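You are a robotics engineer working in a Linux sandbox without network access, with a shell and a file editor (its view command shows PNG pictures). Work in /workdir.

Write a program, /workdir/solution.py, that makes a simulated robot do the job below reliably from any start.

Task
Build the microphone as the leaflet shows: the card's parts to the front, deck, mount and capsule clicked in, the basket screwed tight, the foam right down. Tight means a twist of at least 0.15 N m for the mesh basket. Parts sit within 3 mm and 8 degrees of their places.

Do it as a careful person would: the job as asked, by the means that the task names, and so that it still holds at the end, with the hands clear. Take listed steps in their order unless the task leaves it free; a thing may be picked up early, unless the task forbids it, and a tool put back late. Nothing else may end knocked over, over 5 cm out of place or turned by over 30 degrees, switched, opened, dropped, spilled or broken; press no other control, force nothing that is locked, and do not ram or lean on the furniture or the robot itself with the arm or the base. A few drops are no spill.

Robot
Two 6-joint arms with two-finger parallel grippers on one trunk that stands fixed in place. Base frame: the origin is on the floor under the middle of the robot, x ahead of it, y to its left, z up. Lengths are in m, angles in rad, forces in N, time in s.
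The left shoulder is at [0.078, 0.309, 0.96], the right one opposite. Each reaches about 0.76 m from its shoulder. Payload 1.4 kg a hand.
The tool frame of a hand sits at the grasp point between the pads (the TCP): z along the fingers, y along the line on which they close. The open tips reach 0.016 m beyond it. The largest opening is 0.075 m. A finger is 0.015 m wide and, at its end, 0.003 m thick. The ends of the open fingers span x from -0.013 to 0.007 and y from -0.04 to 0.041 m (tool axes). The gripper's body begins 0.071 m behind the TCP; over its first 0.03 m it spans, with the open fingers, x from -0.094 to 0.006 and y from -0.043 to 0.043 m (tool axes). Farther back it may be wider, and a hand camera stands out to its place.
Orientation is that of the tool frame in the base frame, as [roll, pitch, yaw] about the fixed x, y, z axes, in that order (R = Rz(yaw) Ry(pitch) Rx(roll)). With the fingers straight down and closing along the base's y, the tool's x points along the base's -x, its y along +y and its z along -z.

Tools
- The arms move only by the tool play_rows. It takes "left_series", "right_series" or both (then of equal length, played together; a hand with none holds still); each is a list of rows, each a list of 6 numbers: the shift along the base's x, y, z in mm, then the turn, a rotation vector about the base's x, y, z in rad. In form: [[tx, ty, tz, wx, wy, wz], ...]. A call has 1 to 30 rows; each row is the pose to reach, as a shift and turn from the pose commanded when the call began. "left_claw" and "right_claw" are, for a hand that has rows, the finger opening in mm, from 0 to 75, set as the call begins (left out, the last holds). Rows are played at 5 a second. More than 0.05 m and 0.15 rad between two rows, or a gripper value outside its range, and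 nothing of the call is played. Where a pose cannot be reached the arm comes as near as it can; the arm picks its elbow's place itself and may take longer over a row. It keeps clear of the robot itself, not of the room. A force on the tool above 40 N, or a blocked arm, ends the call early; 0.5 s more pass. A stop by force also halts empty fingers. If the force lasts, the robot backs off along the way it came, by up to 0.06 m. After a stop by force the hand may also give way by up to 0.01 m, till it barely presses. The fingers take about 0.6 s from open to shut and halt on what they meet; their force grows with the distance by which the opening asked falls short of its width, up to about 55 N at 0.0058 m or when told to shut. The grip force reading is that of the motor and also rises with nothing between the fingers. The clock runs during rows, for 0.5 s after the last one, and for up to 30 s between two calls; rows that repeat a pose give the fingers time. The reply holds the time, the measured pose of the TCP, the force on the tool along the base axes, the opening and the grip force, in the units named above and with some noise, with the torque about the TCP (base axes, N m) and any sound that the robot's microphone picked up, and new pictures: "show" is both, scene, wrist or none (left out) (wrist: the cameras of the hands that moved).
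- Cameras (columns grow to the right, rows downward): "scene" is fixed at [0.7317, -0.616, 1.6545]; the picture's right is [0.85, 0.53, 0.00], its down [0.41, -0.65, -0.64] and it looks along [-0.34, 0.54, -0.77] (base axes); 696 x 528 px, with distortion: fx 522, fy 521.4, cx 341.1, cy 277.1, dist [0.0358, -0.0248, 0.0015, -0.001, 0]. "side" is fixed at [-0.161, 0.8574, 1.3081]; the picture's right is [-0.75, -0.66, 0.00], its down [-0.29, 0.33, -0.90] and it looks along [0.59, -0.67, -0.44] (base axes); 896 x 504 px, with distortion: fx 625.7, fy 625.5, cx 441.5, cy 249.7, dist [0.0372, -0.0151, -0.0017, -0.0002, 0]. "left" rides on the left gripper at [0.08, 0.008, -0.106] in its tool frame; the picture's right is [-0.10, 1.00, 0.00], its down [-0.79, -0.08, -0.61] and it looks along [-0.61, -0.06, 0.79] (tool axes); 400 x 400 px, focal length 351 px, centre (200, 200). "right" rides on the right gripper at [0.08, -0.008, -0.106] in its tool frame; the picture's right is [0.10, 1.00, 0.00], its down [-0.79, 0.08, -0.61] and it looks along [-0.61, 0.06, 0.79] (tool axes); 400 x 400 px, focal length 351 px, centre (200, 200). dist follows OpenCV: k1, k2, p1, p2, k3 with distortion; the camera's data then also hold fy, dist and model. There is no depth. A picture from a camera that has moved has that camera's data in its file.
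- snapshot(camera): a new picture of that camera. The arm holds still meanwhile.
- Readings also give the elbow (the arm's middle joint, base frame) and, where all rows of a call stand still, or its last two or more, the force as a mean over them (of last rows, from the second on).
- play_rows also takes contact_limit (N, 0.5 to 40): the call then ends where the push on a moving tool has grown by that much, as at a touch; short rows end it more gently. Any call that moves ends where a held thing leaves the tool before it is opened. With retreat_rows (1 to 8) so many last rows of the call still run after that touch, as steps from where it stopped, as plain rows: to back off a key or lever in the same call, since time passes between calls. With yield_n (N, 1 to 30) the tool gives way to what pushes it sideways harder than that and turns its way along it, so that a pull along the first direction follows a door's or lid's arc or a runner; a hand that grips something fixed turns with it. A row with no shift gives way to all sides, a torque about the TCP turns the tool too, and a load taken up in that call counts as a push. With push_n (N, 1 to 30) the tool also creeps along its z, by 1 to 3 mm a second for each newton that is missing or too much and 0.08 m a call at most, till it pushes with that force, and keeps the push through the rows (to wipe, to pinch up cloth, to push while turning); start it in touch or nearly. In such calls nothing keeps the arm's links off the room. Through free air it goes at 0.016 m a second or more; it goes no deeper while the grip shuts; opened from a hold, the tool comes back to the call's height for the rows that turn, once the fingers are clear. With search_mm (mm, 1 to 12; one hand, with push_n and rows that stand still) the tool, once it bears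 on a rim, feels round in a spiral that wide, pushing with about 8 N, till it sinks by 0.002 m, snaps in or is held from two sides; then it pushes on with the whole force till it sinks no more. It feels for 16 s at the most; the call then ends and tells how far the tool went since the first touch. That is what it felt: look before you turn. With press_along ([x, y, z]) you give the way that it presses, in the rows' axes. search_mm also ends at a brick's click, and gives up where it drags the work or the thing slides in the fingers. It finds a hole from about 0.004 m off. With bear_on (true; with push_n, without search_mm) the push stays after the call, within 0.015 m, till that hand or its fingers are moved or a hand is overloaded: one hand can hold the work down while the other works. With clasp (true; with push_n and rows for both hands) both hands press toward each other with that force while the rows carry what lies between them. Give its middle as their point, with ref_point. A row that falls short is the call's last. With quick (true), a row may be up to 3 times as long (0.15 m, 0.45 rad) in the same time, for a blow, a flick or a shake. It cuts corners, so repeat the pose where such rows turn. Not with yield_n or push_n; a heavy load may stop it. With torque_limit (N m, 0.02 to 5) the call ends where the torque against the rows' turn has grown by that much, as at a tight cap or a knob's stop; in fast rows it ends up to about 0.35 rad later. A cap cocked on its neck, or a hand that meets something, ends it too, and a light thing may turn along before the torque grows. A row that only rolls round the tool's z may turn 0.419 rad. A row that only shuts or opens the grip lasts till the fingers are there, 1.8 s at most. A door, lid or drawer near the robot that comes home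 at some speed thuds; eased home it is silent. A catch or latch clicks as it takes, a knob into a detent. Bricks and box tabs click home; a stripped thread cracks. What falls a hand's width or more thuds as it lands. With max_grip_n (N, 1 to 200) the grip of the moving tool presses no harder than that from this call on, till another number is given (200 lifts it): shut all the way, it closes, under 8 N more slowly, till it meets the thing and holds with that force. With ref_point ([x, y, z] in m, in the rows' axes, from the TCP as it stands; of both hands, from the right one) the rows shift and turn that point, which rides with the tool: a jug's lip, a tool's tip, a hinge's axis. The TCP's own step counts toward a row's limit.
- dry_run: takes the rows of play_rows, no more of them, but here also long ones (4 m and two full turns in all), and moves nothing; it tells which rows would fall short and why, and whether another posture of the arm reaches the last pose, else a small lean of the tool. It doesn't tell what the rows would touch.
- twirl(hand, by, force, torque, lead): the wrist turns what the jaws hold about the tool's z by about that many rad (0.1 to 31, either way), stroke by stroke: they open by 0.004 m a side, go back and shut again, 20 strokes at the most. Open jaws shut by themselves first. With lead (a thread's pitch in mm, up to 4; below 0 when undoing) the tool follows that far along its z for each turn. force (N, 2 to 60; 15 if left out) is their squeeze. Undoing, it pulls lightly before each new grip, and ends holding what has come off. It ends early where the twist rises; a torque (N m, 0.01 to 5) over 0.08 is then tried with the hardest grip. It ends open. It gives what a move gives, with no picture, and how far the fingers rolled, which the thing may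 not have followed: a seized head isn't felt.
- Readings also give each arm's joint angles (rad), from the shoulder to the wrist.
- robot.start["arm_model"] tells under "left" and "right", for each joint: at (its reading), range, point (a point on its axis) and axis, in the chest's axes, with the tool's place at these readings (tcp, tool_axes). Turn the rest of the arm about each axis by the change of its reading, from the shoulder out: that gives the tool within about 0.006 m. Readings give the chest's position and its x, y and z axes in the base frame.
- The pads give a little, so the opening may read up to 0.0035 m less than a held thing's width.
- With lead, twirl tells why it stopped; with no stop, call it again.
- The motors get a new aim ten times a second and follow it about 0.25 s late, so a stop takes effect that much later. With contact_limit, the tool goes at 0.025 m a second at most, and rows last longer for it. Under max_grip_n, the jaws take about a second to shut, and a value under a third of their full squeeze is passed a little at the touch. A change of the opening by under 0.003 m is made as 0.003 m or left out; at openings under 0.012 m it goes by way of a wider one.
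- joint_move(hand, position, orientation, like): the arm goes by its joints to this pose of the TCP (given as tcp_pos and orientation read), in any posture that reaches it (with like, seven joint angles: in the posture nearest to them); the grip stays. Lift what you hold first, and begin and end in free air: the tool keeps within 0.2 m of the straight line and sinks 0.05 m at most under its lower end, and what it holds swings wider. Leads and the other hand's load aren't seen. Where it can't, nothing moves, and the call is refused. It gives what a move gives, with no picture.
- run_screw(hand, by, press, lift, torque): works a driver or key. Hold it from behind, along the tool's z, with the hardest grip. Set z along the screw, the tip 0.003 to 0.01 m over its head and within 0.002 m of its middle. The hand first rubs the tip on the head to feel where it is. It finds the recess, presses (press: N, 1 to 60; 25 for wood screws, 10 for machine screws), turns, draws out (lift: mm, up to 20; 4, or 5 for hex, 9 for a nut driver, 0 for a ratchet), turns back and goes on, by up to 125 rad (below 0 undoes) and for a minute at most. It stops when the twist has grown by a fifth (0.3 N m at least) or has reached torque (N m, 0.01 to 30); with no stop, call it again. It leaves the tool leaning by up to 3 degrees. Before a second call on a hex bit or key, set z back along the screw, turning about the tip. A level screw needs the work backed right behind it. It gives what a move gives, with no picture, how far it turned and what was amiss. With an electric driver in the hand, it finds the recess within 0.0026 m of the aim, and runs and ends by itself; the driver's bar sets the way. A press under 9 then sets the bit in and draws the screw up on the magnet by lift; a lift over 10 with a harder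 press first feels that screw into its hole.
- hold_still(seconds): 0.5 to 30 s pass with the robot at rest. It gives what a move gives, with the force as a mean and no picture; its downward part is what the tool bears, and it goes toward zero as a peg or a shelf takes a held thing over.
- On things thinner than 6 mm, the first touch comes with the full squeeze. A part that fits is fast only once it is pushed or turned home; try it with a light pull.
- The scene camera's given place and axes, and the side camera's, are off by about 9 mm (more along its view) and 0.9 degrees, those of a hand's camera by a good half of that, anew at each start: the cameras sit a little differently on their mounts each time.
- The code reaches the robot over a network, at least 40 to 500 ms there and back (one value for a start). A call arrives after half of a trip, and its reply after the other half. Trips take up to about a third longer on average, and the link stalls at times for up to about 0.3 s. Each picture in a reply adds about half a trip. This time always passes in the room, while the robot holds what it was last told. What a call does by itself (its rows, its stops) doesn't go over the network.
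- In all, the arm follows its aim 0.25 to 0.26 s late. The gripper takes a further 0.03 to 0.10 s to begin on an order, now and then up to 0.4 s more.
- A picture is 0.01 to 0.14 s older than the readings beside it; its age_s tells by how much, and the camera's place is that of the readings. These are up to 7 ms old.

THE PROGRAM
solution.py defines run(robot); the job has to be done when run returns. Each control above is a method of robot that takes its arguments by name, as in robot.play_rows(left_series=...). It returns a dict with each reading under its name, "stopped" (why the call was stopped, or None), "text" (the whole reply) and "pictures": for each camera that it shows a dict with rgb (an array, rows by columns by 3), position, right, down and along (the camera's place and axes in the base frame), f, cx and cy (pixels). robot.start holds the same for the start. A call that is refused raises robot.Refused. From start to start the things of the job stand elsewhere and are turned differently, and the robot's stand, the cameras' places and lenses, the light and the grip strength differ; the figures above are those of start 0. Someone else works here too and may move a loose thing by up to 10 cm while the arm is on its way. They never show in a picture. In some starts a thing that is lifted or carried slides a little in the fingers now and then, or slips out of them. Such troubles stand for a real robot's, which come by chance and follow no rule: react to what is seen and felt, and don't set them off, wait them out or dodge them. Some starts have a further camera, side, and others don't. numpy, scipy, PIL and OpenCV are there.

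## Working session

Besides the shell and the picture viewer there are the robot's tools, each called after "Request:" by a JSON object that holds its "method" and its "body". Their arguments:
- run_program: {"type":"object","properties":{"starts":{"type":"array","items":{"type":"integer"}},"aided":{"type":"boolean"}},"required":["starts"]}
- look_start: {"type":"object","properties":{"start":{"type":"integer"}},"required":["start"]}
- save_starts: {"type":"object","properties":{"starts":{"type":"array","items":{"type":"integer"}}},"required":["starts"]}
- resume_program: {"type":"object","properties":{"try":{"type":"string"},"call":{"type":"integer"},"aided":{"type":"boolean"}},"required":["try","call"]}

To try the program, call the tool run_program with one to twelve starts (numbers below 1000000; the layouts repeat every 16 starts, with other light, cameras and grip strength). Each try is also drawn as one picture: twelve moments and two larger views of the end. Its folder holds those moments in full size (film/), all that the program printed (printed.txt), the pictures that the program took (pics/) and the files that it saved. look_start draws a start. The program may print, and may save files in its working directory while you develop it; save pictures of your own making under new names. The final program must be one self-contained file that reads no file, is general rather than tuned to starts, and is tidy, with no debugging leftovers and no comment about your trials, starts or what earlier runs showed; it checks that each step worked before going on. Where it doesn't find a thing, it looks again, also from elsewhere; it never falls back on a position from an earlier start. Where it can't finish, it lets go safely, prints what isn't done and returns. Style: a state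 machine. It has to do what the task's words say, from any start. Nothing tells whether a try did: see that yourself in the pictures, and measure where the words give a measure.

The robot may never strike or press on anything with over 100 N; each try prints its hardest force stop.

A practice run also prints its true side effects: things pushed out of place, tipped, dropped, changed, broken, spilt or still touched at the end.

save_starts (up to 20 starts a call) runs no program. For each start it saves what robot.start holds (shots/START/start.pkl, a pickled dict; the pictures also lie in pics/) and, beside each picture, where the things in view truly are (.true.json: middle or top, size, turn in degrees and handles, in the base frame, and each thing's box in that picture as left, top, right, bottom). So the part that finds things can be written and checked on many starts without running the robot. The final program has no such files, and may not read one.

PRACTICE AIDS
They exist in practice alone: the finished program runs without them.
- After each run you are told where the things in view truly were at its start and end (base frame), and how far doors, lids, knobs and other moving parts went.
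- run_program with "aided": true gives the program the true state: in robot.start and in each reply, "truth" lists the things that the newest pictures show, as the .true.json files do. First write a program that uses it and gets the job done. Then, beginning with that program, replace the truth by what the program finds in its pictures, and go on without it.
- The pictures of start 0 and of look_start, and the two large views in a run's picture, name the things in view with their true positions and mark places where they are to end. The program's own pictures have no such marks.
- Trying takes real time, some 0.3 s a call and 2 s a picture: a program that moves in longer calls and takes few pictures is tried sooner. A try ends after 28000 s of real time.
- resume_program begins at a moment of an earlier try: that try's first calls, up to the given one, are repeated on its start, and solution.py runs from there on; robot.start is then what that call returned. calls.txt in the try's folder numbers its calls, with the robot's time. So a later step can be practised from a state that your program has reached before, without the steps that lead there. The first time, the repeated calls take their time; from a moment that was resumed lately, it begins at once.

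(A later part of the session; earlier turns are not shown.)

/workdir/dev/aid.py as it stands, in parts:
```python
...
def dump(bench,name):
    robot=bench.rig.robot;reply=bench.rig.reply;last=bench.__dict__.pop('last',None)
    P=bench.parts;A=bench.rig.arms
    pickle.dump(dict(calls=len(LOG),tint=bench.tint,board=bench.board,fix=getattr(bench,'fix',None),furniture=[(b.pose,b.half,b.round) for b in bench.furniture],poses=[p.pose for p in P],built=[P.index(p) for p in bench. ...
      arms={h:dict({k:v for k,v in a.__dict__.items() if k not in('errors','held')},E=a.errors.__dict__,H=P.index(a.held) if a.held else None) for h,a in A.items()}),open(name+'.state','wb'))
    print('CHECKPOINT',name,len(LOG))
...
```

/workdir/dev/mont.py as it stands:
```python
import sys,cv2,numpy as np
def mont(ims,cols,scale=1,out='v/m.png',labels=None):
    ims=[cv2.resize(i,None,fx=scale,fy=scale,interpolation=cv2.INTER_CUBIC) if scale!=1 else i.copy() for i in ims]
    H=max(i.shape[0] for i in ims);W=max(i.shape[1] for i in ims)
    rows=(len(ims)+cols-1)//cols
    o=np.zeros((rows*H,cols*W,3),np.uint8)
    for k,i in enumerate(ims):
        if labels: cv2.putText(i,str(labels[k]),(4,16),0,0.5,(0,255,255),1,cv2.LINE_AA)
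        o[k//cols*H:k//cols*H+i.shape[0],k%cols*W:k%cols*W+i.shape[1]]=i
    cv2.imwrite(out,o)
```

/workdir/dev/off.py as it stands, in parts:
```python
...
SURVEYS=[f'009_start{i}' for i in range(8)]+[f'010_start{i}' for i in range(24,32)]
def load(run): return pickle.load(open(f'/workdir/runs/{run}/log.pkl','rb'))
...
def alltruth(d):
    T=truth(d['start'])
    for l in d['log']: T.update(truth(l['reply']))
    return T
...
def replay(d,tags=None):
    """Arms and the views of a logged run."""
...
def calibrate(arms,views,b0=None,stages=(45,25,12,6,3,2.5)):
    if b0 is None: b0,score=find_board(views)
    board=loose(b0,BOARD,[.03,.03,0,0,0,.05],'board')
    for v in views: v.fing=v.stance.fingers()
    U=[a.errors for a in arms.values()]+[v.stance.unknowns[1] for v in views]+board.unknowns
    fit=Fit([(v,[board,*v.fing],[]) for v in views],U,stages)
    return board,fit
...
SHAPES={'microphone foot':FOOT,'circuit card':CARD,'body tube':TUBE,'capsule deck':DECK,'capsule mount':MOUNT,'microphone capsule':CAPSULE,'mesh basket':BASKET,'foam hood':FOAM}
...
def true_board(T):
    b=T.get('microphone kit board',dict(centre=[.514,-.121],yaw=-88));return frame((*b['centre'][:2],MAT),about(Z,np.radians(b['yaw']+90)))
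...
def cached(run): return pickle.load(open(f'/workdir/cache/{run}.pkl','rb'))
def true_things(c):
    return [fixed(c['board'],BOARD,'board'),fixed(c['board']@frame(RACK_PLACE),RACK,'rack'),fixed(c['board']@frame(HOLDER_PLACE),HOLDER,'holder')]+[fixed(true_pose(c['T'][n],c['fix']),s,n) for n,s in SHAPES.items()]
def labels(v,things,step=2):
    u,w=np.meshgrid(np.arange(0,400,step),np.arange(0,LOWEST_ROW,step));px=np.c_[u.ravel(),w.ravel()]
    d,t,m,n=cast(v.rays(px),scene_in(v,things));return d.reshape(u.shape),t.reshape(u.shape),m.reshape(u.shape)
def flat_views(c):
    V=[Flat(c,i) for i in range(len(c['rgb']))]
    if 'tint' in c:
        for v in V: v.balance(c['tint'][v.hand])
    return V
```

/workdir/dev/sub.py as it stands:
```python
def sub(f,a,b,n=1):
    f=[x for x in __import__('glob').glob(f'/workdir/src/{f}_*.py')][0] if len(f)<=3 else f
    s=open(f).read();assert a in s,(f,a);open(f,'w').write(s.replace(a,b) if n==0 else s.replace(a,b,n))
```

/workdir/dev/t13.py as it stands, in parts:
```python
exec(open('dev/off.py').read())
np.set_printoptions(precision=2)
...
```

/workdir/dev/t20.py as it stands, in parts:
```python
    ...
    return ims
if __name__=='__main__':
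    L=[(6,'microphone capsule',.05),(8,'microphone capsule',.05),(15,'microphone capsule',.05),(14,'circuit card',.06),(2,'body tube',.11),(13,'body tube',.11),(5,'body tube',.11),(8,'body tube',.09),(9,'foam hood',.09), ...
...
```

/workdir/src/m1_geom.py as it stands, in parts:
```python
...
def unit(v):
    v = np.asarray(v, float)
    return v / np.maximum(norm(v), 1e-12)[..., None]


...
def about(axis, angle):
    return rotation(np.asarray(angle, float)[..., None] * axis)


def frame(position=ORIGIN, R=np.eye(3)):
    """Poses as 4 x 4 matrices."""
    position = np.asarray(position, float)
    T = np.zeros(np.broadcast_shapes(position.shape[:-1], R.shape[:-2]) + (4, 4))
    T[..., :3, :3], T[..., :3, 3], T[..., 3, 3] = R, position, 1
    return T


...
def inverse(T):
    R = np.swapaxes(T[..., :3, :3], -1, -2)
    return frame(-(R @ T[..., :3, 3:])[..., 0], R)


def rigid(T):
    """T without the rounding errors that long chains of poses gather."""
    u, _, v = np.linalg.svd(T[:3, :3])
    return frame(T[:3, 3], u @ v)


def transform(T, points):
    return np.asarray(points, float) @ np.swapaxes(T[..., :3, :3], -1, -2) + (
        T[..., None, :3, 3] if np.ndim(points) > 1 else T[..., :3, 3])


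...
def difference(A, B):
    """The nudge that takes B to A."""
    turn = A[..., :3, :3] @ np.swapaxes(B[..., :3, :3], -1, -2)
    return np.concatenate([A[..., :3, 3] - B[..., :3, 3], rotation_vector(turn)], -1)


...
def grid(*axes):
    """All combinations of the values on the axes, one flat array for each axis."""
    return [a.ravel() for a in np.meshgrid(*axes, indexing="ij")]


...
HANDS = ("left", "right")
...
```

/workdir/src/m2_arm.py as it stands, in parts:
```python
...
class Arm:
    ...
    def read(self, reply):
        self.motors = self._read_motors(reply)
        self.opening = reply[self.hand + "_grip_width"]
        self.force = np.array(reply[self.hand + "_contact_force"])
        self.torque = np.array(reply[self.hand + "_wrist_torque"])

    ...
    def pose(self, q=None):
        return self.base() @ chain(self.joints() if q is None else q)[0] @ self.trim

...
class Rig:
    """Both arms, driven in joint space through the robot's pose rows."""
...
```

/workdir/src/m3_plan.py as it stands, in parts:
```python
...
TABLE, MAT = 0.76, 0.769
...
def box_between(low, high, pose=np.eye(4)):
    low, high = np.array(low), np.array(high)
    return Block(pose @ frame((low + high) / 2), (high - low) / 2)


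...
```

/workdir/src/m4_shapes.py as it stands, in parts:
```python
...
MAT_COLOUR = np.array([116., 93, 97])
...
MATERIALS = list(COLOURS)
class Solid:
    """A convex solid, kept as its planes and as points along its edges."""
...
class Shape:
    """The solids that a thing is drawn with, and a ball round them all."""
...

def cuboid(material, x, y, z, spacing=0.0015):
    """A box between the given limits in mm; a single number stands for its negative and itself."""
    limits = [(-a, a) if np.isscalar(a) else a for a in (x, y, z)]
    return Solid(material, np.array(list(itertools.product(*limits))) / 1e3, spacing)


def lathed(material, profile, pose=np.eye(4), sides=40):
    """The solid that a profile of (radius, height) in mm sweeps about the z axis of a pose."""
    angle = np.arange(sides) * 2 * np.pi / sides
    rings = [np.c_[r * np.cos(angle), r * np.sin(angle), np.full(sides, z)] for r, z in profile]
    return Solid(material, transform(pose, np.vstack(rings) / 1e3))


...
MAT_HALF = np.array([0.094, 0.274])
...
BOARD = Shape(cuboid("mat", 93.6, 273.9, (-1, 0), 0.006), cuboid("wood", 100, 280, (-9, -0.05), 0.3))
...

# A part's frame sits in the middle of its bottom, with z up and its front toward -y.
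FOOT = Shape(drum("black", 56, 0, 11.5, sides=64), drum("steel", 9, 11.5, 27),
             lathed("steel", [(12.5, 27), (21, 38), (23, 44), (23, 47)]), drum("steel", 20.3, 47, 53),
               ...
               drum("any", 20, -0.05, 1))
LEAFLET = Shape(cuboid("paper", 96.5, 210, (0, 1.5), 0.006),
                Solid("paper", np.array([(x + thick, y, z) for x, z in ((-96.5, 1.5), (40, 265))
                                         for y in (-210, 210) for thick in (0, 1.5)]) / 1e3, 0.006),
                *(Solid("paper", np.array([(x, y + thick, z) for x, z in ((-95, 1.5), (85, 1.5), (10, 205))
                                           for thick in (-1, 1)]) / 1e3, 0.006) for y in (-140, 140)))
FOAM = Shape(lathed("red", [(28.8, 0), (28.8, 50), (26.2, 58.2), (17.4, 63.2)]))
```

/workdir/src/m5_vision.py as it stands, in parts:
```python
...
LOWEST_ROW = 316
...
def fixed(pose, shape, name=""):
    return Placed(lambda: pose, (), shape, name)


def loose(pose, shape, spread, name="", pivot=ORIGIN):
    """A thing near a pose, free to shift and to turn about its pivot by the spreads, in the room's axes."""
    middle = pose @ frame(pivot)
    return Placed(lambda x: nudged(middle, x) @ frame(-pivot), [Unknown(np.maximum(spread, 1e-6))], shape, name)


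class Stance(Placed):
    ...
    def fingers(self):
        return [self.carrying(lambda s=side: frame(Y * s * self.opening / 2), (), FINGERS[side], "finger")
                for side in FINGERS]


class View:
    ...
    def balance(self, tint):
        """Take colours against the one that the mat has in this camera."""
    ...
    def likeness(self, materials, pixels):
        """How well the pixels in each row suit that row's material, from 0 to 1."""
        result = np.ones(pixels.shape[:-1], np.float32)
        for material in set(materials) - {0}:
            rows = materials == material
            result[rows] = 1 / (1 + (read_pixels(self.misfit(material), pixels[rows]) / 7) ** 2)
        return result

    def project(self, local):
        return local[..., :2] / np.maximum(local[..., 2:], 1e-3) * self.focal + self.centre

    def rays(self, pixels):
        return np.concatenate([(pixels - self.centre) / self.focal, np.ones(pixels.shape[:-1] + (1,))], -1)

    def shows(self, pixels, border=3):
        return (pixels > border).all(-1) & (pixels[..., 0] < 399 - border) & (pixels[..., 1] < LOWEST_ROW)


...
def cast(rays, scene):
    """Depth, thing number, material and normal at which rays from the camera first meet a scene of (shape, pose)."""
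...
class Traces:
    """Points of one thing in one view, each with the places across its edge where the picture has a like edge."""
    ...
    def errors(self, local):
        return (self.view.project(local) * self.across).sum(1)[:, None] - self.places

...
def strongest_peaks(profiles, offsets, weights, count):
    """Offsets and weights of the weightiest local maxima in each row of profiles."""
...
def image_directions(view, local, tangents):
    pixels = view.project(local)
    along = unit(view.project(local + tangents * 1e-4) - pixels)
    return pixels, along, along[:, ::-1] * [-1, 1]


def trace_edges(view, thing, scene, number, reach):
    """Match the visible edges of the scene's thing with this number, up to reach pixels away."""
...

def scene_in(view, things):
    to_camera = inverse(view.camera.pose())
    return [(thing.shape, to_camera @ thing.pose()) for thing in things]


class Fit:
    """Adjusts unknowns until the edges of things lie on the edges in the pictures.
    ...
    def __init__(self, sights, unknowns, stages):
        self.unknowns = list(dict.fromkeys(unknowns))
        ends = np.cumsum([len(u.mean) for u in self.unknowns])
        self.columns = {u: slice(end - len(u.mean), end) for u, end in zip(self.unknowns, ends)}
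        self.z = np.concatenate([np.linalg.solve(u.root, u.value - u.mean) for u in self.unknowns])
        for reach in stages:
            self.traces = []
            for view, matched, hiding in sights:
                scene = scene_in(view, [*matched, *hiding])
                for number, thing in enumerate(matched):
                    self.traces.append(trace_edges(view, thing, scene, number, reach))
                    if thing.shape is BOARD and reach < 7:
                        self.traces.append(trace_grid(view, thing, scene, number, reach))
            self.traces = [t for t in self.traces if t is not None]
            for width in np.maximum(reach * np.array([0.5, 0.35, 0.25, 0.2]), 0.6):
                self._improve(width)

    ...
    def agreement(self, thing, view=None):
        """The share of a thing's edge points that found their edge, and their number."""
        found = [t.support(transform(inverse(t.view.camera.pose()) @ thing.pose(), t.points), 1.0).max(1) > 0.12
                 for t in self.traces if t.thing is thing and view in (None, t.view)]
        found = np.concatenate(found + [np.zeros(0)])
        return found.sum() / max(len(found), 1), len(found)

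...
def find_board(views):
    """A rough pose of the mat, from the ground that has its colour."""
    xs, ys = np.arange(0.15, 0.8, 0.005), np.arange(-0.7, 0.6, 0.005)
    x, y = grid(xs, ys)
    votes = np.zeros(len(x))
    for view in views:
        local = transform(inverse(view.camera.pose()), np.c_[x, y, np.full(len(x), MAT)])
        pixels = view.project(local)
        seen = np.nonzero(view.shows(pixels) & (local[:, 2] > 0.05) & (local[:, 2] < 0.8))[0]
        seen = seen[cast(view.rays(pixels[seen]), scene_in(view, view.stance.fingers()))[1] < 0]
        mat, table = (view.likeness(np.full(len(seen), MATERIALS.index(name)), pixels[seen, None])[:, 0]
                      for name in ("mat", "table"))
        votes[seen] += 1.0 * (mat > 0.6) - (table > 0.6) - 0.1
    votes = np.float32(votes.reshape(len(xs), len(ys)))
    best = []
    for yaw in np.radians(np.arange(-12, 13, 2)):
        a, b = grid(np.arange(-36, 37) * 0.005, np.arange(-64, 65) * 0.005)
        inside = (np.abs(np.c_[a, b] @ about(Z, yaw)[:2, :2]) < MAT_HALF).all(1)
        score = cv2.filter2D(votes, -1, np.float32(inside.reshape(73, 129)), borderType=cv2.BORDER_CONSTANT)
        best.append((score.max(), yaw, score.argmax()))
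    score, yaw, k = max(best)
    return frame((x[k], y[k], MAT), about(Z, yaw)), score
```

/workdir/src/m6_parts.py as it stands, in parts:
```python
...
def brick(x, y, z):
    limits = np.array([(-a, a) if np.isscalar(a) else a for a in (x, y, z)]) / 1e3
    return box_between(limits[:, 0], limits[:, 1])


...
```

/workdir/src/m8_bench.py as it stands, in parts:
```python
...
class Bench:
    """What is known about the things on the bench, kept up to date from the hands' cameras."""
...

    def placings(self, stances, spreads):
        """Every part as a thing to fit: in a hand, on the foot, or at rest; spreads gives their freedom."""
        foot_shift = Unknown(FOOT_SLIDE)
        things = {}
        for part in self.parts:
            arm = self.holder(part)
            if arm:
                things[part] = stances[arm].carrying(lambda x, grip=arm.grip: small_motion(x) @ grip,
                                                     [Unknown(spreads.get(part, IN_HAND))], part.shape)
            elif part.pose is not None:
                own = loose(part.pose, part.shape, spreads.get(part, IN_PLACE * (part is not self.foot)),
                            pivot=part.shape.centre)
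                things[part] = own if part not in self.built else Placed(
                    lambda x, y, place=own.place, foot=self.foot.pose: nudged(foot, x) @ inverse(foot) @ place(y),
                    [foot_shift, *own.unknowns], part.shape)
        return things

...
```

View /workdir/v/a.png

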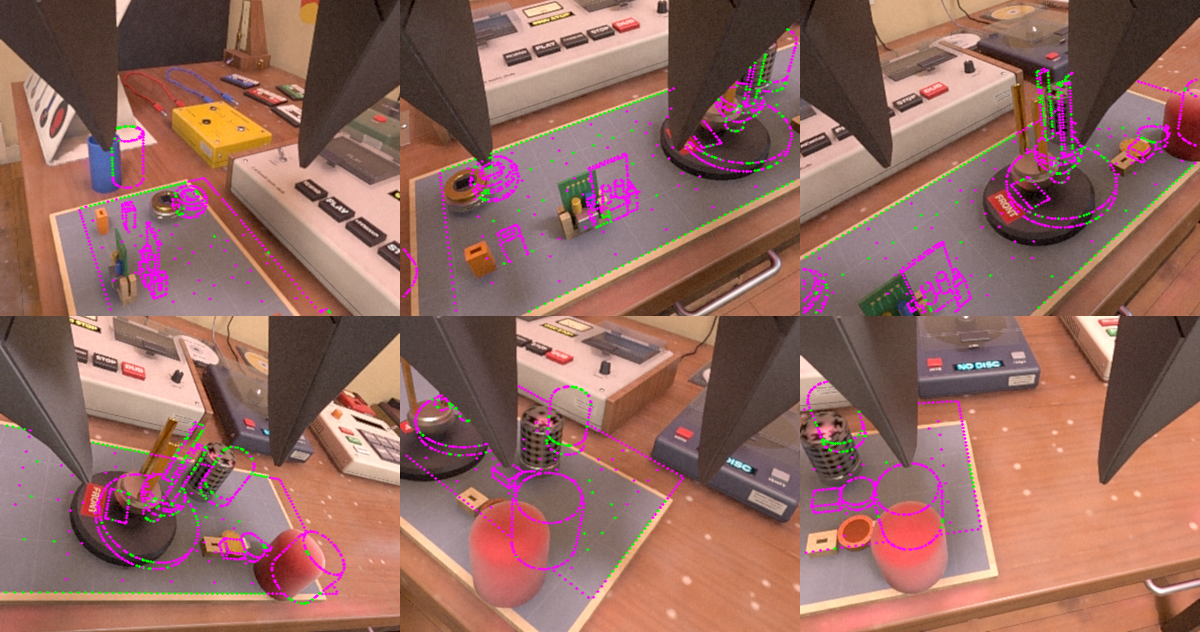

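```bash
cd /workdir && cat dev/t13.py; cat > dev/t28.py <<'E'
exec(open('dev/off.py').read())
def e(b,T): return np.round(difference(b,T)[[0,1,5]]*1e3).astype(int).tolist()
for k,run in enumerate(SURVEYS):
    d=load(run);arms,V=replay(d);B=true_board(alltruth(d));c=cached(run)
    print(k,e(find_board(V)[0],B),[e(find_board([v for v in V if v.stance.arm.hand==h])[0],B) for h in HANDS],[np.round(c['tint'][h]).astype(int).tolist() for h in HANDS])
E
python3 dev/t28.py
```

```text
exec(open('dev/off.py').read())
np.set_printoptions(precision=2)
S={}
for run in SURVEYS+['004_start0']:
    c=cached(run);th=true_things(c);row={h:[] for h in HANDS};L=[]
    for i in range(len(c['rgb'])):
        v=Flat(c,i);d,t,m=labels(v,th+v.fing);key=np.float32(t*32+m);k=np.ones((3,3),np.uint8);inner=(cv2.erode(key,k)==cv2.dilate(key,k))
        rgb=v.rgb[:LOWEST_ROW:2,::2].astype(float);mat=inner&(m==1)
        if mat.sum()>500: row[v.hand].append(np.median(rgb[mat],0))
        L.append((v,t,m,inner))
    c['tint']={h:np.median(row[h],0) if row[h] else TINT for h in HANDS};pickle.dump(c,open(f'cache/{run}.pkl','wb'))
    for v,t,m,inner in L:
        v.balance(c['tint'][v.hand]);F=v.colours[:LOWEST_ROW:2,::2];names=[x.name for x in th+v.fing]
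        for a,b in set(zip(t[inner],m[inner])):
            if a>=0 and b>0:
                x=F[inner&(t==a)&(m==b)];S.setdefault((MATERIALS[b],names[a][-8:]),[]).append(x[np.random.permutation(len(x))[:150]])
        cam=v.camera.pose();u,w=np.meshgrid(np.arange(0,400,2),np.arange(0,LOWEST_ROW,2));r=v.rays(np.dstack([u,w]))@cam[:3,:3].T;p=cam[:3,3]+r*((TABLE-cam[2,3])/r[...,2:]);l=transform(inverse(c['board']),p)
        tb=inner&(t<0)&(r[...,2]<0)&(l[...,0]>-.14)&(l[...,0]<.08)&(np.abs(l[...,1])<.33)
        if tb.sum(): x=F[tb];S.setdefault(('table',''),[]).append(x[np.random.permutation(len(x))[:150]])
S={k:np.vstack(x) for k,x in S.items()};pickle.dump(S,open('cache/colours.pkl','wb'))
for k in sorted(S):
    x=S[k];q=np.percentile(x,[7,50,93],0);print(k,len(x),q[1],'lo',q[0],'hi',q[2])
0 [11, -4, 0] [[16, -9, 0], [11, 1, 0]] [[125, 96, 101], [130, 100, 104]]
1 [-3, -3, -35] [[12, -3, -35], [-18, -3, 35]] [[124, 97, 98], [102, 80, 83]]
2 [6, 2, -35] [[16, -13, -35], [-4, 7, 0]] [[164, 135, 148], [111, 88, 94]]
3 [3, -1, 122] [[-27, 4, -17], [23, -11, -17]] [[118, 100, 108], [97, 78, 80]]
4 [-22, 20, 0] [[-17, 30, 0], [-37, 10, 0]] [[112, 86, 89], [118, 77, 69]]
5 [-4, -2, -35] [[-4, 13, 0], [-4, -12, -35]] [[112, 96, 106], [102, 86, 90]]
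6 [16, 2, -52] [[16, 7, 17], [16, -3, -52]] [[98, 83, 88], [74, 61, 64]]
7 [-8, -5, 35] [[2, -35, 70], [-8, 5, 35]] [[110, 93, 102], [96, 85, 96]]
8 [5, 0, 0] [[-5, 5, -35], [15, -5, 0]] [[102, 81, 86], [112, 88, 90]]
9 [0, -27, 17] [[-5, -32, 17], [5, 13, -17]] [[118, 94, 98], [111, 88, 88]]
10 [-11, -7, 17] [[-6, -7, 17], [-16, -2, 17]] [[138, 103, 113], [135, 105, 112]]
11 [-5, 0, 0] [[-5, -30, 35], [0, 0, 0]] [[108, 88, 87], [112, 82, 74]]
12 [-9, 1, -70] [[6, -4, -35], [-29, 16, 35]] [[122, 102, 104], [118, 84, 80]]
13 [-14, 4, 35] [[-9, 4, 0], [-19, 4, 35]] [[144, 112, 123], [102, 78, 81]]
14 [8, 1, 17] [[18, -4, -17], [3, 1, 17]] [[102, 84, 86], [108, 86, 86]]
15 [5, 10, 17] [[-15, 10, 17], [20, 15, -17]] [[136, 114, 126], [120, 96, 104]]
```

```bash
cd /workdir && cat > dev/t29.py <<'E'
exec(open('dev/off.py').read())
stages=eval(sys.argv[1]);noise=float(sys.argv[2]);rng=np.random.default_rng(1)
out=[]
for k,run in enumerate(SURVEYS):
    d=load(run);arms,V=replay(d);B=true_board(alltruth(d));t=time.time()
    for a in arms.values(): a.errors.value=a.errors.mean+a.errors.root@rng.normal(size=23)*noise
    board,fit=calibrate(arms,V,None,stages)
    ag=[fit.agreement(board,v) for v in V]
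    out.append(f"{k}:{np.round(difference(board.pose(),B)[[0,1,5]]*1e3).astype(int).tolist()} {fit.agreement(board)[0]:.2f}/{min(a for a,n in ag if n>30):.2f}")
print(stages,noise,' '.join(out),round(time.time()-t,1))
E
export OMP_NUM_THREADS=1; (python3 dev/t29.py "(45,25,12,6,3)" 0;python3 dev/t29.py "(45,25,12,6,3)" 1) & (python3 dev/t29.py "(90,55,30,14,6,3)" 0;python3 dev/t29.py "(90,55,30,14,6,3)" 1); wait
```

```text
(45, 25, 12, 6, 3) 0.0 0:[-11, 1, 3] 0.62/0.55 1:[-3, 6, 14] 0.65/0.51 2:[-11, 1, 0] 0.73/0.65 3:[-7, -4, -13] 0.70/0.61 4:[17, 2, -4] 0.69/0.56 5:[6, -3, -5] 0.75/0.63 6:[-12, 1, -4] 0.70/0.61 7:[-11, 8, 19] 0.67/0.53 8:[-6, -8, -14] 0.72/0.58 9:[-3, 2, 10] 0.76/0.65 10:[6, 9, 20] 0.69/0.60 11:[-4, 6, 14] 0.60/0.39 12:[9, 7, 18] 0.69/0.60 13:[5, 1, 9] 0.67/0.61 14:[-9, -1, 4] 0.70/0.54 15:[0, -11, -13] 0.70/0.57 4.0
(90, 55, 30, 14, 6, 3) 0.0 0:[-11, 1, 3] 0.62/0.55 1:[-3, 6, 14] 0.65/0.51 2:[-11, 1, 0] 0.73/0.65 3:[-7, -4, -13] 0.70/0.61 4:[17, 2, -4] 0.69/0.56 5:[6, -3, -5] 0.75/0.63 6:[-12, 1, -4] 0.70/0.61 7:[-11, 8, 19] 0.67/0.53 8:[-6, -8, -13] 0.72/0.58 9:[-3, 2, 10] 0.75/0.65 10:[5, 9, 20] 0.69/0.60 11:[-4, 7, 16] 0.58/0.31 12:[9, 7, 18] 0.69/0.60 13:[5, 1, 9] 0.67/0.61 14:[-9, -1, 4] 0.70/0.54 15:[0, -11, -13] 0.70/0.57 4.9
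(45, 25, 12, 6, 3) 1.0 0:[-11, 2, 5] 0.62/0.55 1:[-3, 5, 13] 0.65/0.51 2:[-10, 0, -2] 0.73/0.65 3:[0, 9, -6] 0.64/0.32 4:[57, 21, 45] 0.55/0.23 5:[7, -4, -6] 0.76/0.63 6:[-12, 2, -2] 0.70/0.61 7:[-11, 7, 18] 0.67/0.53 8:[-5, -7, -11] 0.72/0.58 9:[13, -8, -14] 0.47/0.08 10:[5, 8, 19] 0.69/0.60 11:[-5, 7, 17] 0.60/0.41 12:[29, 4, 3] 0.51/0.31 13:[15, 0, -7] 0.61/0.33 14:[19, -18, -52] 0.47/0.10 15:[2, -4, -3] 0.35/0.03 2.4
(90, 55, 30, 14, 6, 3) 1.0 0:[-11, 2, 5] 0.62/0.55 1:[-3, 5, 13] 0.65/0.51 2:[-10, 0, -1] 0.73/0.65 3:[-7, -4, -15] 0.70/0.61 4:[19, 3, -4] 0.69/0.56 5:[7, -4, -6] 0.75/0.63 6:[-12, 2, -2] 0.70/0.61 7:[-11, 7, 18] 0.67/0.53 8:[-5, -7, -11] 0.72/0.58 9:[16, -10, -28] 0.59/0.34 10:[5, 8, 19] 0.69/0.60 11:[-4, 9, 21] 0.57/0.30 12:[10, 9, 23] 0.69/0.60 13:[5, 1, 9] 0.67/0.61 14:[-8, -1, 4] 0.70/0.54 15:[21, -24, -44] 0.54/0.33 2.8
```

```bash
cd /workdir && python3 - <<'E'
exec(open('dev/sub.py').read())
sub('m5','''def scene_in(view, things):''','''def trace_rim(view, board, scene, number, reach):
    """Match the mat's outline by where its colour ends, which works from far off."""
    corners = np.array([(-1, -1, 0), (-1, 1, 0), (1, 1, 0), (1, -1, 0), (-1, -1, 0)]) * np.r_[MAT_HALF, 0]
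    sides = [(np.linspace(a, b, 32)[1:-1], np.tile(unit(b - a), (30, 1))) for a, b in zip(corners, corners[1:])]
    points, tangents = map(np.vstack, zip(*sides))
    pose = scene[number][1]
    local = transform(pose, points)
    pixels, _, across = image_directions(view, local, tangents @ pose[:3, :3].T)
    across *= np.sign(((view.project(transform(pose, points * 0.99)) - pixels) * across).sum(1))[:, None]
    offsets = np.linspace(-reach, reach, 61)
    line = pixels[:, None] + across[:, None] * offsets[:, None]
    mat, table, wood = (view.likeness(np.full(len(line), MATERIALS.index(name)), line) for name in ("mat", "table", "wood"))
    outside = np.cumsum((np.maximum(table, wood) - mat) * view.shows(line, 1) * (local[:, 2:] > 0.05), 1)
    contrast = np.minimum(outside, outside - outside[:, -1:])
    places, weights = strongest_peaks(outside, offsets + reach / 60, np.clip(contrast / 4, 0, 1) ** 2, 1)
    return Traces(view, board, points, across, places + (pixels * across).sum(1)[:, None], weights)


def scene_in(view, things):''')
sub('m5','''                    self.traces.append(trace_edges(view, thing, scene, number, reach))
''','''                    tracer = trace_rim if thing.shape is BOARD and reach > 20 else trace_edges
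                    self.traces.append(tracer(view, thing, scene, number, reach))
''')
sub('dev/off.py','''    fit=Fit([(v,[board,*v.fing],[]) for v in views],U,stages)''','''    Fit([(v,[board],[]) for v in views],U,[s for s in stages if s>20])
    fit=Fit([(v,[board,*v.fing],[]) for v in views],U,[s for s in stages if s<=20])''')
E
export OMP_NUM_THREADS=1; S="(120,80,50,30,14,6,3)"; (python3 dev/t29.py $S 0;python3 dev/t29.py $S 1) & (python3 dev/t29.py $S 1.5;python3 dev/t29.py $S 2); wait
```

```text
(120, 80, 50, 30, 14, 6, 3) 0.0 0:[-9, -4, 6] 0.62/0.55 1:[-3, 6, 14] 0.65/0.50 2:[-11, 1, 0] 0.73/0.65 3:[-6, -4, -14] 0.70/0.61 4:[16, 3, 0] 0.69/0.57 5:[3, -1, 0] 0.75/0.63 6:[-12, 1, -4] 0.70/0.61 7:[-11, 8, 19] 0.67/0.53 8:[-6, -8, -14] 0.72/0.58 9:[-3, 2, 9] 0.75/0.65 10:[5, 9, 20] 0.69/0.60 11:[-4, 4, 10] 0.60/0.43 12:[9, 7, 18] 0.69/0.60 13:[5, -1, 5] 0.67/0.62 14:[-11, 4, 7] 0.70/0.55 15:[0, -11, -13] 0.70/0.57 2.4
(120, 80, 50, 30, 14, 6, 3) 1.5 0:[-8, -1, 9] 0.62/0.55 1:[-3, 4, 11] 0.65/0.49 2:[-10, 0, -2] 0.73/0.65 3:[-7, -5, -16] 0.70/0.61 4:[20, 0, -12] 0.68/0.50 5:[8, -5, -8] 0.75/0.63 6:[-12, 2, -2] 0.70/0.61 7:[-11, 6, 15] 0.67/0.53 8:[-4, -6, -9] 0.72/0.58 9:[-2, 2, 5] 0.75/0.64 10:[7, 4, 12] 0.68/0.58 11:[-3, 2, 8] 0.60/0.42 12:[11, 12, 30] 0.69/0.59 13:[5, 0, 7] 0.67/0.61 14:[-10, 2, 4] 0.70/0.53 15:[1, -10, -12] 0.70/0.57 2.1
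(120, 80, 50, 30, 14, 6, 3) 1.0 0:[-8, -2, 8] 0.62/0.55 1:[-3, 5, 12] 0.65/0.48 2:[-10, 0, -1] 0.73/0.65 3:[-7, -4, -15] 0.70/0.61 4:[21, 1, -9] 0.68/0.54 5:[5, -3, -4] 0.75/0.63 6:[-12, 2, -3] 0.70/0.61 7:[-11, 7, 18] 0.67/0.53 8:[-5, -7, -11] 0.72/0.58 9:[-2, 4, 12] 0.76/0.65 10:[11, 4, 7] 0.64/0.44 11:[-2, 4, 10] 0.60/0.41 12:[10, 9, 23] 0.69/0.60 13:[5, -1, 6] 0.67/0.62 14:[-11, 5, 13] 0.70/0.53 15:[0, -10, -12] 0.70/0.57 2.0
(120, 80, 50, 30, 14, 6, 3) 2.0 0:[-8, -2, 6] 0.62/0.55 1:[-2, 8, 20] 0.65/0.49 2:[-10, -1, -3] 0.73/0.65 3:[-7, -5, -16] 0.70/0.61 4:[24, 3, -3] 0.66/0.45 5:[8, -5, -9] 0.75/0.63 6:[-12, 2, -4] 0.70/0.61 7:[-10, 5, 11] 0.67/0.53 8:[-4, -5, -7] 0.72/0.58 9:[0, 3, 6] 0.71/0.46 10:[15, -10, -12] 0.61/0.34 11:[3, 0, -1] 0.58/0.44 12:[11, 7, 18] 0.69/0.60 13:[6, 0, 8] 0.67/0.62 14:[-8, 1, 6] 0.70/0.52 15:[1, -11, -13] 0.70/0.57 2.0
```

```bash
cd /workdir && python3 - <<'E'
exec(open('dev/sub.py').read())
sub('m8','''    def placings(self, stances, spreads):''','''    def calibrate(self, views):
        """Find the mat, and from it the arms' errors and the cameras' tints. Returns how well the mat matched."""
        board = loose(find_board(views), BOARD, [0.04, 0.04, 0, 0, 0, 0.08])
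        unknowns = [u for view in views for u in view.stance.unknowns] + board.unknowns
        sights = [(view, [board, *view.stance.fingers()], []) for view in views]
        pixels = np.transpose(grid(np.arange(4, 400, 8), np.arange(4, LOWEST_ROW, 8)))
        for stages in ((120, 70), (40, 25, 25)):
            Fit([(view, [board], []) for view in views], unknowns, stages)
            for hand in HANDS:
                own = [(view, things) for view, things, _ in sights if view.stance.arm.hand == hand]
                mat = np.vstack([view.rgb[pixels[:, 1], pixels[:, 0]][cast(view.rays(pixels), scene_in(view, things))[2] == 1]
                                 for view, things in own])
                self.tint[hand] = np.median(mat, 0) if len(mat) > 100 else MAT_COLOUR
                for view, _ in own:
                    view.balance(self.tint[hand])
        fit = Fit(sights, unknowns, (14, 14, 9, 6, 4, 3, 2.5))
        self.board = rigid(board.pose())
        return fit, min(np.median([fit.agreement(board, view)[0] for view in views if view.stance.arm.hand == hand])
                        for hand in HANDS)

    def placings(self, stances, spreads):''')
sub('m5','''    score, yaw, k = max(best)
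    return frame((x[k], y[k], MAT), about(Z, yaw)), score''','''    _, yaw, k = max(best)
    return frame((x[k], y[k], MAT), about(Z, yaw))''')
E
cat > dev/mkcache.py <<'E'
exec(open('dev/off.py').read())
class R: pass
def mk(run):
    d=load(run);arms,V=replay(d);r=R();r.start=d['start'];rig=Rig(r);rig.arms=arms;b=Bench(rig);fit,ag=b.calibrate(V);T=alltruth(d);B=true_board(T)
    c=dict(rgb=[v.rgb for v in V],f=[v.focal for v in V],cams=[v.camera.pose() for v in V],hands=[v.stance.arm.hand for v in V],tags=[v.tag for v in V],tools=[v.stance.pose() for v in V],opening=[v.stance.opening for v in V],board=b.board,T=T,fix=b.board@inverse(B),tint=b.tint)
    pickle.dump(c,open(f'cache/{run}.pkl','wb'));print(run[-2:],np.round(difference(b.board,B)[[0,1,5]]*1e3).astype(int).tolist(),round(ag,2),end='; ')
if __name__=='__main__':
    for run in SURVEYS[int(sys.argv[1])::2]: mk(run)
E
export OMP_NUM_THREADS=1; python3 dev/mkcache.py 0 & python3 dev/mkcache.py 1; wait; echo
cat > dev/t30.py <<'E'
exec(open('dev/off.py').read())
def leaflet(top=40,gx=85,gz=205,gy=140,front=-96.5):
    return Shape(cuboid("paper", 96.5, 210, (0, 1.5), 0.006),Solid("paper", np.array([(x + thick, y, z) for x, z in ((front, 1.5), (top, 265)) for y in (-210, 210) for thick in (0, 1.5)]) / 1e3, 0.006),
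       *(Solid("paper", np.array([(x, y + thick, z) for x, z in ((front+1.5, 1.5), (gx, 1.5), (front+1+(top-front)*gz/265, gz)) for thick in (-1, 1)]) / 1e3, 0.006) for y in (-gy, gy)))
D=[]
for k in (0,2,3,7,8,12,13,14):
    c=cached(SURVEYS[k]);V=flat_views(c);lf=c['T']['microphone leaflet'];P=c['fix']@frame((*lf['centre'][:2],TABLE),about(Z,np.radians(lf['yaw']+90)))
    D.append(([v for v in V if (labels(v,[fixed(P,LEAFLET),*v.fing],8)[1]==0).sum()>30],P,true_things(c)))
def sc(**k):
    s=leaflet(**k);tot=0
    for V,P,th in D:
        L=loose(P,s,[.004,.004,0,0,0,.01],pivot=(0,-.21,0) and np.array([0,-.21,0]));f=Fit([(v,[L],[*v.fing,*th]) for v in V],L.unknowns,(7,3));a,n=f.agreement(L);tot+=(a-.25)*n
    return round(tot)
p=dict(top=40,gx=85,gz=205,gy=140)
for key,vals in (('top',(20,24,27,30,34,40)),('gy',(115,122,130,140,148)),('gx',(60,70,78,85,94)),('gz',(130,150,170,190,210)),('top',(25,27,29,31))):
    s=[sc(**{**p,key:x}) for x in vals];p[key]=vals[np.argmax(s)];print(key,dict(zip(vals,s)))
E
python3 dev/t30.py
```

```text
t1 [-3, 6, 15] 0.66; t3 [-7, -5, -17] 0.7; t5 [6, -2, -4] 0.72; t7 [-11, 8, 19] 0.66; 25 [-3, 3, 10] 0.77; 27 [-5, 4, 13] 0.68; 29 [5, 1, 9] 0.68; 31 [0, -11, -14] 0.7; t0 [-9, -1, 6] 0.62; t2 [-11, 2, 1] 0.75; t4 [18, 2, -4] 0.59; t6 [-12, 2, -3] 0.65; 24 [-6, -9, -15] 0.7; 26 [6, 9, 19] 0.68; 28 [10, 8, 20] 0.68; 30 [-9, -1, 3] 0.72; 
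top {20: 1247, 24: 1273, 27: 1294, 30: 1282, 34: 1312, 40: 1370}
gy {115: 1312, 122: 1415, 130: 1409, 140: 1370, 148: 1356}
gx {60: 1358, 70: 1361, 78: 1371, 85: 1415, 94: 1456}
gz {130: 1389, 150: 1401, 170: 1422, 190: 1428, 210: 1475}
top {25: 1394, 27: 1390, 29: 1376, 31: 1388}
```

```bash
cd /workdir && sed -i 's/^p=dict.*/p=dict(top=44,gx=90,gz=205,gy=126)/; s/^for key,vals in .*/for key,vals in (("top",(40,44,48,52,58)),("gx",(80,85,90,94)),("gz",(170,185,200,215,230,245)),("gy",(120,126,132)),("top",(42,44,46,48,50))):/' dev/t30.py && python3 dev/t30.py
```

```text
top {40: 1531, 44: 1566, 48: 1596, 52: 1685, 58: 1710}
gx {80: 1578, 85: 1762, 90: 1710, 94: 1636}
gz {170: 1561, 185: 1576, 200: 1677, 215: 1708, 230: 1593, 245: 1528}
gy {120: 1630, 126: 1708, 132: 1482}
top {42: 1623, 44: 1669, 46: 1681, 48: 1699, 50: 1726}
```

```bash
cd /workdir && sed -i 's/^p=dict.*/p=dict(top=55,gx=86,gz=210,gy=126)/; s/^for key,vals in .*/for key,vals in (("top",(51,53,55,57,60)),("gx",(84,86,88)),("gz",(200,205,210,215,220)),("gy",(124,126,128))):/' dev/t30.py && python3 dev/t30.py
```

```text
top {51: 1733, 53: 1769, 55: 1788, 57: 1776, 60: 1700}
gx {84: 1780, 86: 1788, 88: 1765}
gz {200: 1686, 205: 1761, 210: 1788, 215: 1758, 220: 1702}
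gy {124: 1757, 126: 1788, 128: 1735}
```

```bash
cd /workdir && python3 - <<'E'
s=open('src/m4_shapes.py').read()
a=s.index('LEAFLET = ');b=s.index('FOAM = Shape(')
s=s[:a]+s[b:]
s=s.replace('''
# A part's frame sits''','''LEAFLET = Shape(cuboid("paper", 96.5, 210, (0, 1.5), 0.006), sheet([(-96.5, 1.5), (-95, 1.5), (56.5, 265), (55, 265)], 210),
                *(sheet([(-95, 1.5), (86, 1.5), (24.5, 210)], (y - 1, y + 1)) for y in (-126, 126)))

# A part's frame sits''')
s=s.replace('''def lathed(''','''def sheet(outline, y):
    """A paper prism with an outline of (x, z) between two limits of y, in mm."""
    return Solid("paper", np.array([(x, end, z) for x, z in outline for end in limits(y)]) / 1e3, 0.006)


def lathed(''')
s=s.replace('''def cuboid(material, x, y, z, spacing=0.0015):
    """A box between the given limits in mm; a single number stands for its negative and itself."""
    limits = [(-a, a) if np.isscalar(a) else a for a in (x, y, z)]
    return Solid(material, np.array(list(itertools.product(*limits))) / 1e3, spacing)''','''def limits(extent):
    """Both ends of an extent; a single number stands for its negative and itself."""
    return (-extent, extent) if np.isscalar(extent) else extent


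def cuboid(material, x, y, z, spacing=0.0015):
    """A box with the given extents in mm."""
    return Solid(material, np.array(list(itertools.product(*map(limits, (x, y, z))))) / 1e3, spacing)''')
open('src/m4_shapes.py','w').write(s)
exec(open('dev/sub.py').read())
sub('m6','''    limits = np.array([(-a, a) if np.isscalar(a) else a for a in (x, y, z)]) / 1e3
    return box_between(limits[:, 0], limits[:, 1])''','''    return box_between(*np.transpose([limits(extent) for extent in (x, y, z)]) / 1e3)''')
sub('dev/off.py','''for n,s in SHAPES.items()]''','''for n,s in SHAPES.items()]+[fixed(true_leaflet(c),LEAFLET,'leaflet')]
def true_leaflet(c):
    lf=c['T']['microphone leaflet'];return c['fix']@frame((*lf['centre'][:2],TABLE),about(Z,np.radians(lf['yaw']+90)))''')
E
cat > dev/t13.py <<'E'
exec(open('dev/off.py').read())
np.set_printoptions(precision=2)
S={};PO={}
for run in SURVEYS:
    c=cached(run);th=true_things(c);V=flat_views(c)
    for i in range(3,len(th)):
        L=loose(th[i].pose(),th[i].shape,[.002,.002,.001,.02,.02,.02],th[i].name,th[i].shape.centre)
        Fit([(v,[L],[*v.fing,*th[:i],*th[i+1:]]) for v in V],L.unknowns,(4,2.5));th[i]=fixed(L.pose(),L.shape,L.name)
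    PO[run]={t.name:t.pose() for t in th}
    for v in V:
        d,t,m=labels(v,th+v.fing);key=np.float32(t*32+m);k=np.ones((2,2),np.uint8);inner=(cv2.erode(key,k)==cv2.dilate(key,k))
        F=v.colours[:LOWEST_ROW:2,::2];names=[x.name for x in th+v.fing]
        for a,b in set(zip(t[inner],m[inner])):
            if a>=0:
                x=F[inner&(t==a)&(m==b)];S.setdefault((MATERIALS[b],names[a][-8:]),[]).append(x[np.random.permutation(len(x))[:150]])
S={k:np.vstack(x) for k,x in S.items()};pickle.dump(S,open('cache/colours.pkl','wb'));pickle.dump(PO,open('cache/poses.pkl','wb'))
for k in sorted(S):
    x=S[k];q=np.percentile(x,[13,50,87],0);print(k,len(x),q[1],(q[2]-q[0])/2.4)
E
python3 dev/t13.py
```

```text
('any', 'h basket') 4757 [-0.02  0.02 -0.57  0.11] [0.12 0.08 0.52 0.12]
('any', 'le mount') 42 [ 0.82 -1.2  -0.46  0.31] [0.15 0.23 0.28 0.07]
('any', 'ody tube') 8241 [-0.61  0.81 -0.77  0.08] [0.23 0.16 0.48 0.08]
('black', 'one foot') 23425 [ 0.1   0.02 -0.52  0.04] [0.1  0.05 0.28 0.07]
('black', 'ule deck') 340 [ 0.28 -0.07 -0.69  0.13] [0.08 0.17 0.21 0.06]
('blue', 'ody tube') 14184 [-0.45  0.66 -0.23  0.02] [0.2  0.1  0.32 0.03]
('blue', 'uit card') 516 [-0.39  0.56 -0.46  0.14] [0.16 0.15 0.38 0.07]
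('brass', ' capsule') 12635 [ 0.3  -0.73 -0.26  0.09] [0.19 0.32 0.36 0.06]
('brass', 'one foot') 13894 [ 0.32 -0.73 -0.45  0.11] [0.14 0.31 0.24 0.07]
('brass', 'ule deck') 7358 [ 0.44 -0.79 -0.31  0.09] [0.13 0.21 0.21 0.06]
('finger', 'finger') 57600 [ 0.09 -0.1  -0.82  0.02] [0.11 0.1  0.32 0.03]
('green', 'uit card') 13705 [-0.61 -0.51 -0.15  0.03] [0.27 0.1  0.29 0.05]
('hole', 'ule deck') 1160 [ 0.21 -0.01 -1.65  0.27] [0.13 0.07 0.44 0.08]
('label', 'one foot') 9316 [ 0.95 -0.05  0.05  0.12] [0.51 0.1  0.32 0.05]
('mat', 'board') 28800 [-0.03  0.03  0.12  0.01] [0.04 0.05 0.16 0.01]
('mesh', 'h basket') 18730 [ 0.08 -0.05 -0.35  0.19] [0.17 0.09 0.45 0.11]
('orange', 'le mount') 6178 [ 0.56 -0.93  0.03  0.07] [0.1  0.25 0.3  0.06]
('paper', 'leaflet') 11396 [ 0.02 -0.12  0.45  0.04] [0.08 0.07 0.34 0.06]
('red', 'oam hood') 13879 [ 0.92 -0.03 -0.03  0.01] [0.3  0.07 0.41 0.02]
('steel', ' capsule') 326 [ 0.15 -0.    0.26  0.12] [0.2  0.07 0.26 0.06]
('steel', 'h basket') 9409 [-0.02 -0.03 -0.27  0.12] [0.1  0.07 0.42 0.11]
('steel', 'one foot') 17494 [ 0.2  -0.11 -0.03  0.09] [0.19 0.1  0.42 0.07]
('steel', 'uit card') 1528 [-0.03  0.02 -0.38  0.1 ] [0.17 0.11 0.35 0.08]
('steel', 'ule deck') 4688 [ 0.06 -0.1  -0.17  0.13] [0.14 0.07 0.32 0.07]
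('white', ' capsule') 268 [-0.06 -0.09  0.71  0.23] [0.1  0.04 0.3  0.06]
('wood', 'board') 28725 [ 0.13 -0.33  0.5   0.11] [0.08 0.06 0.23 0.04]
('wood', 'holder') 8637 [ 0.13 -0.34  0.19  0.12] [0.09 0.09 0.44 0.07]
('wood', 'rack') 11011 [ 0.14 -0.35 -0.02  0.13] [0.08 0.07 0.36 0.08]
('yellow', 'uit card') 464 [ 0.18 -1.   -0.36  0.17] [0.07 0.23 0.35 0.06]
```

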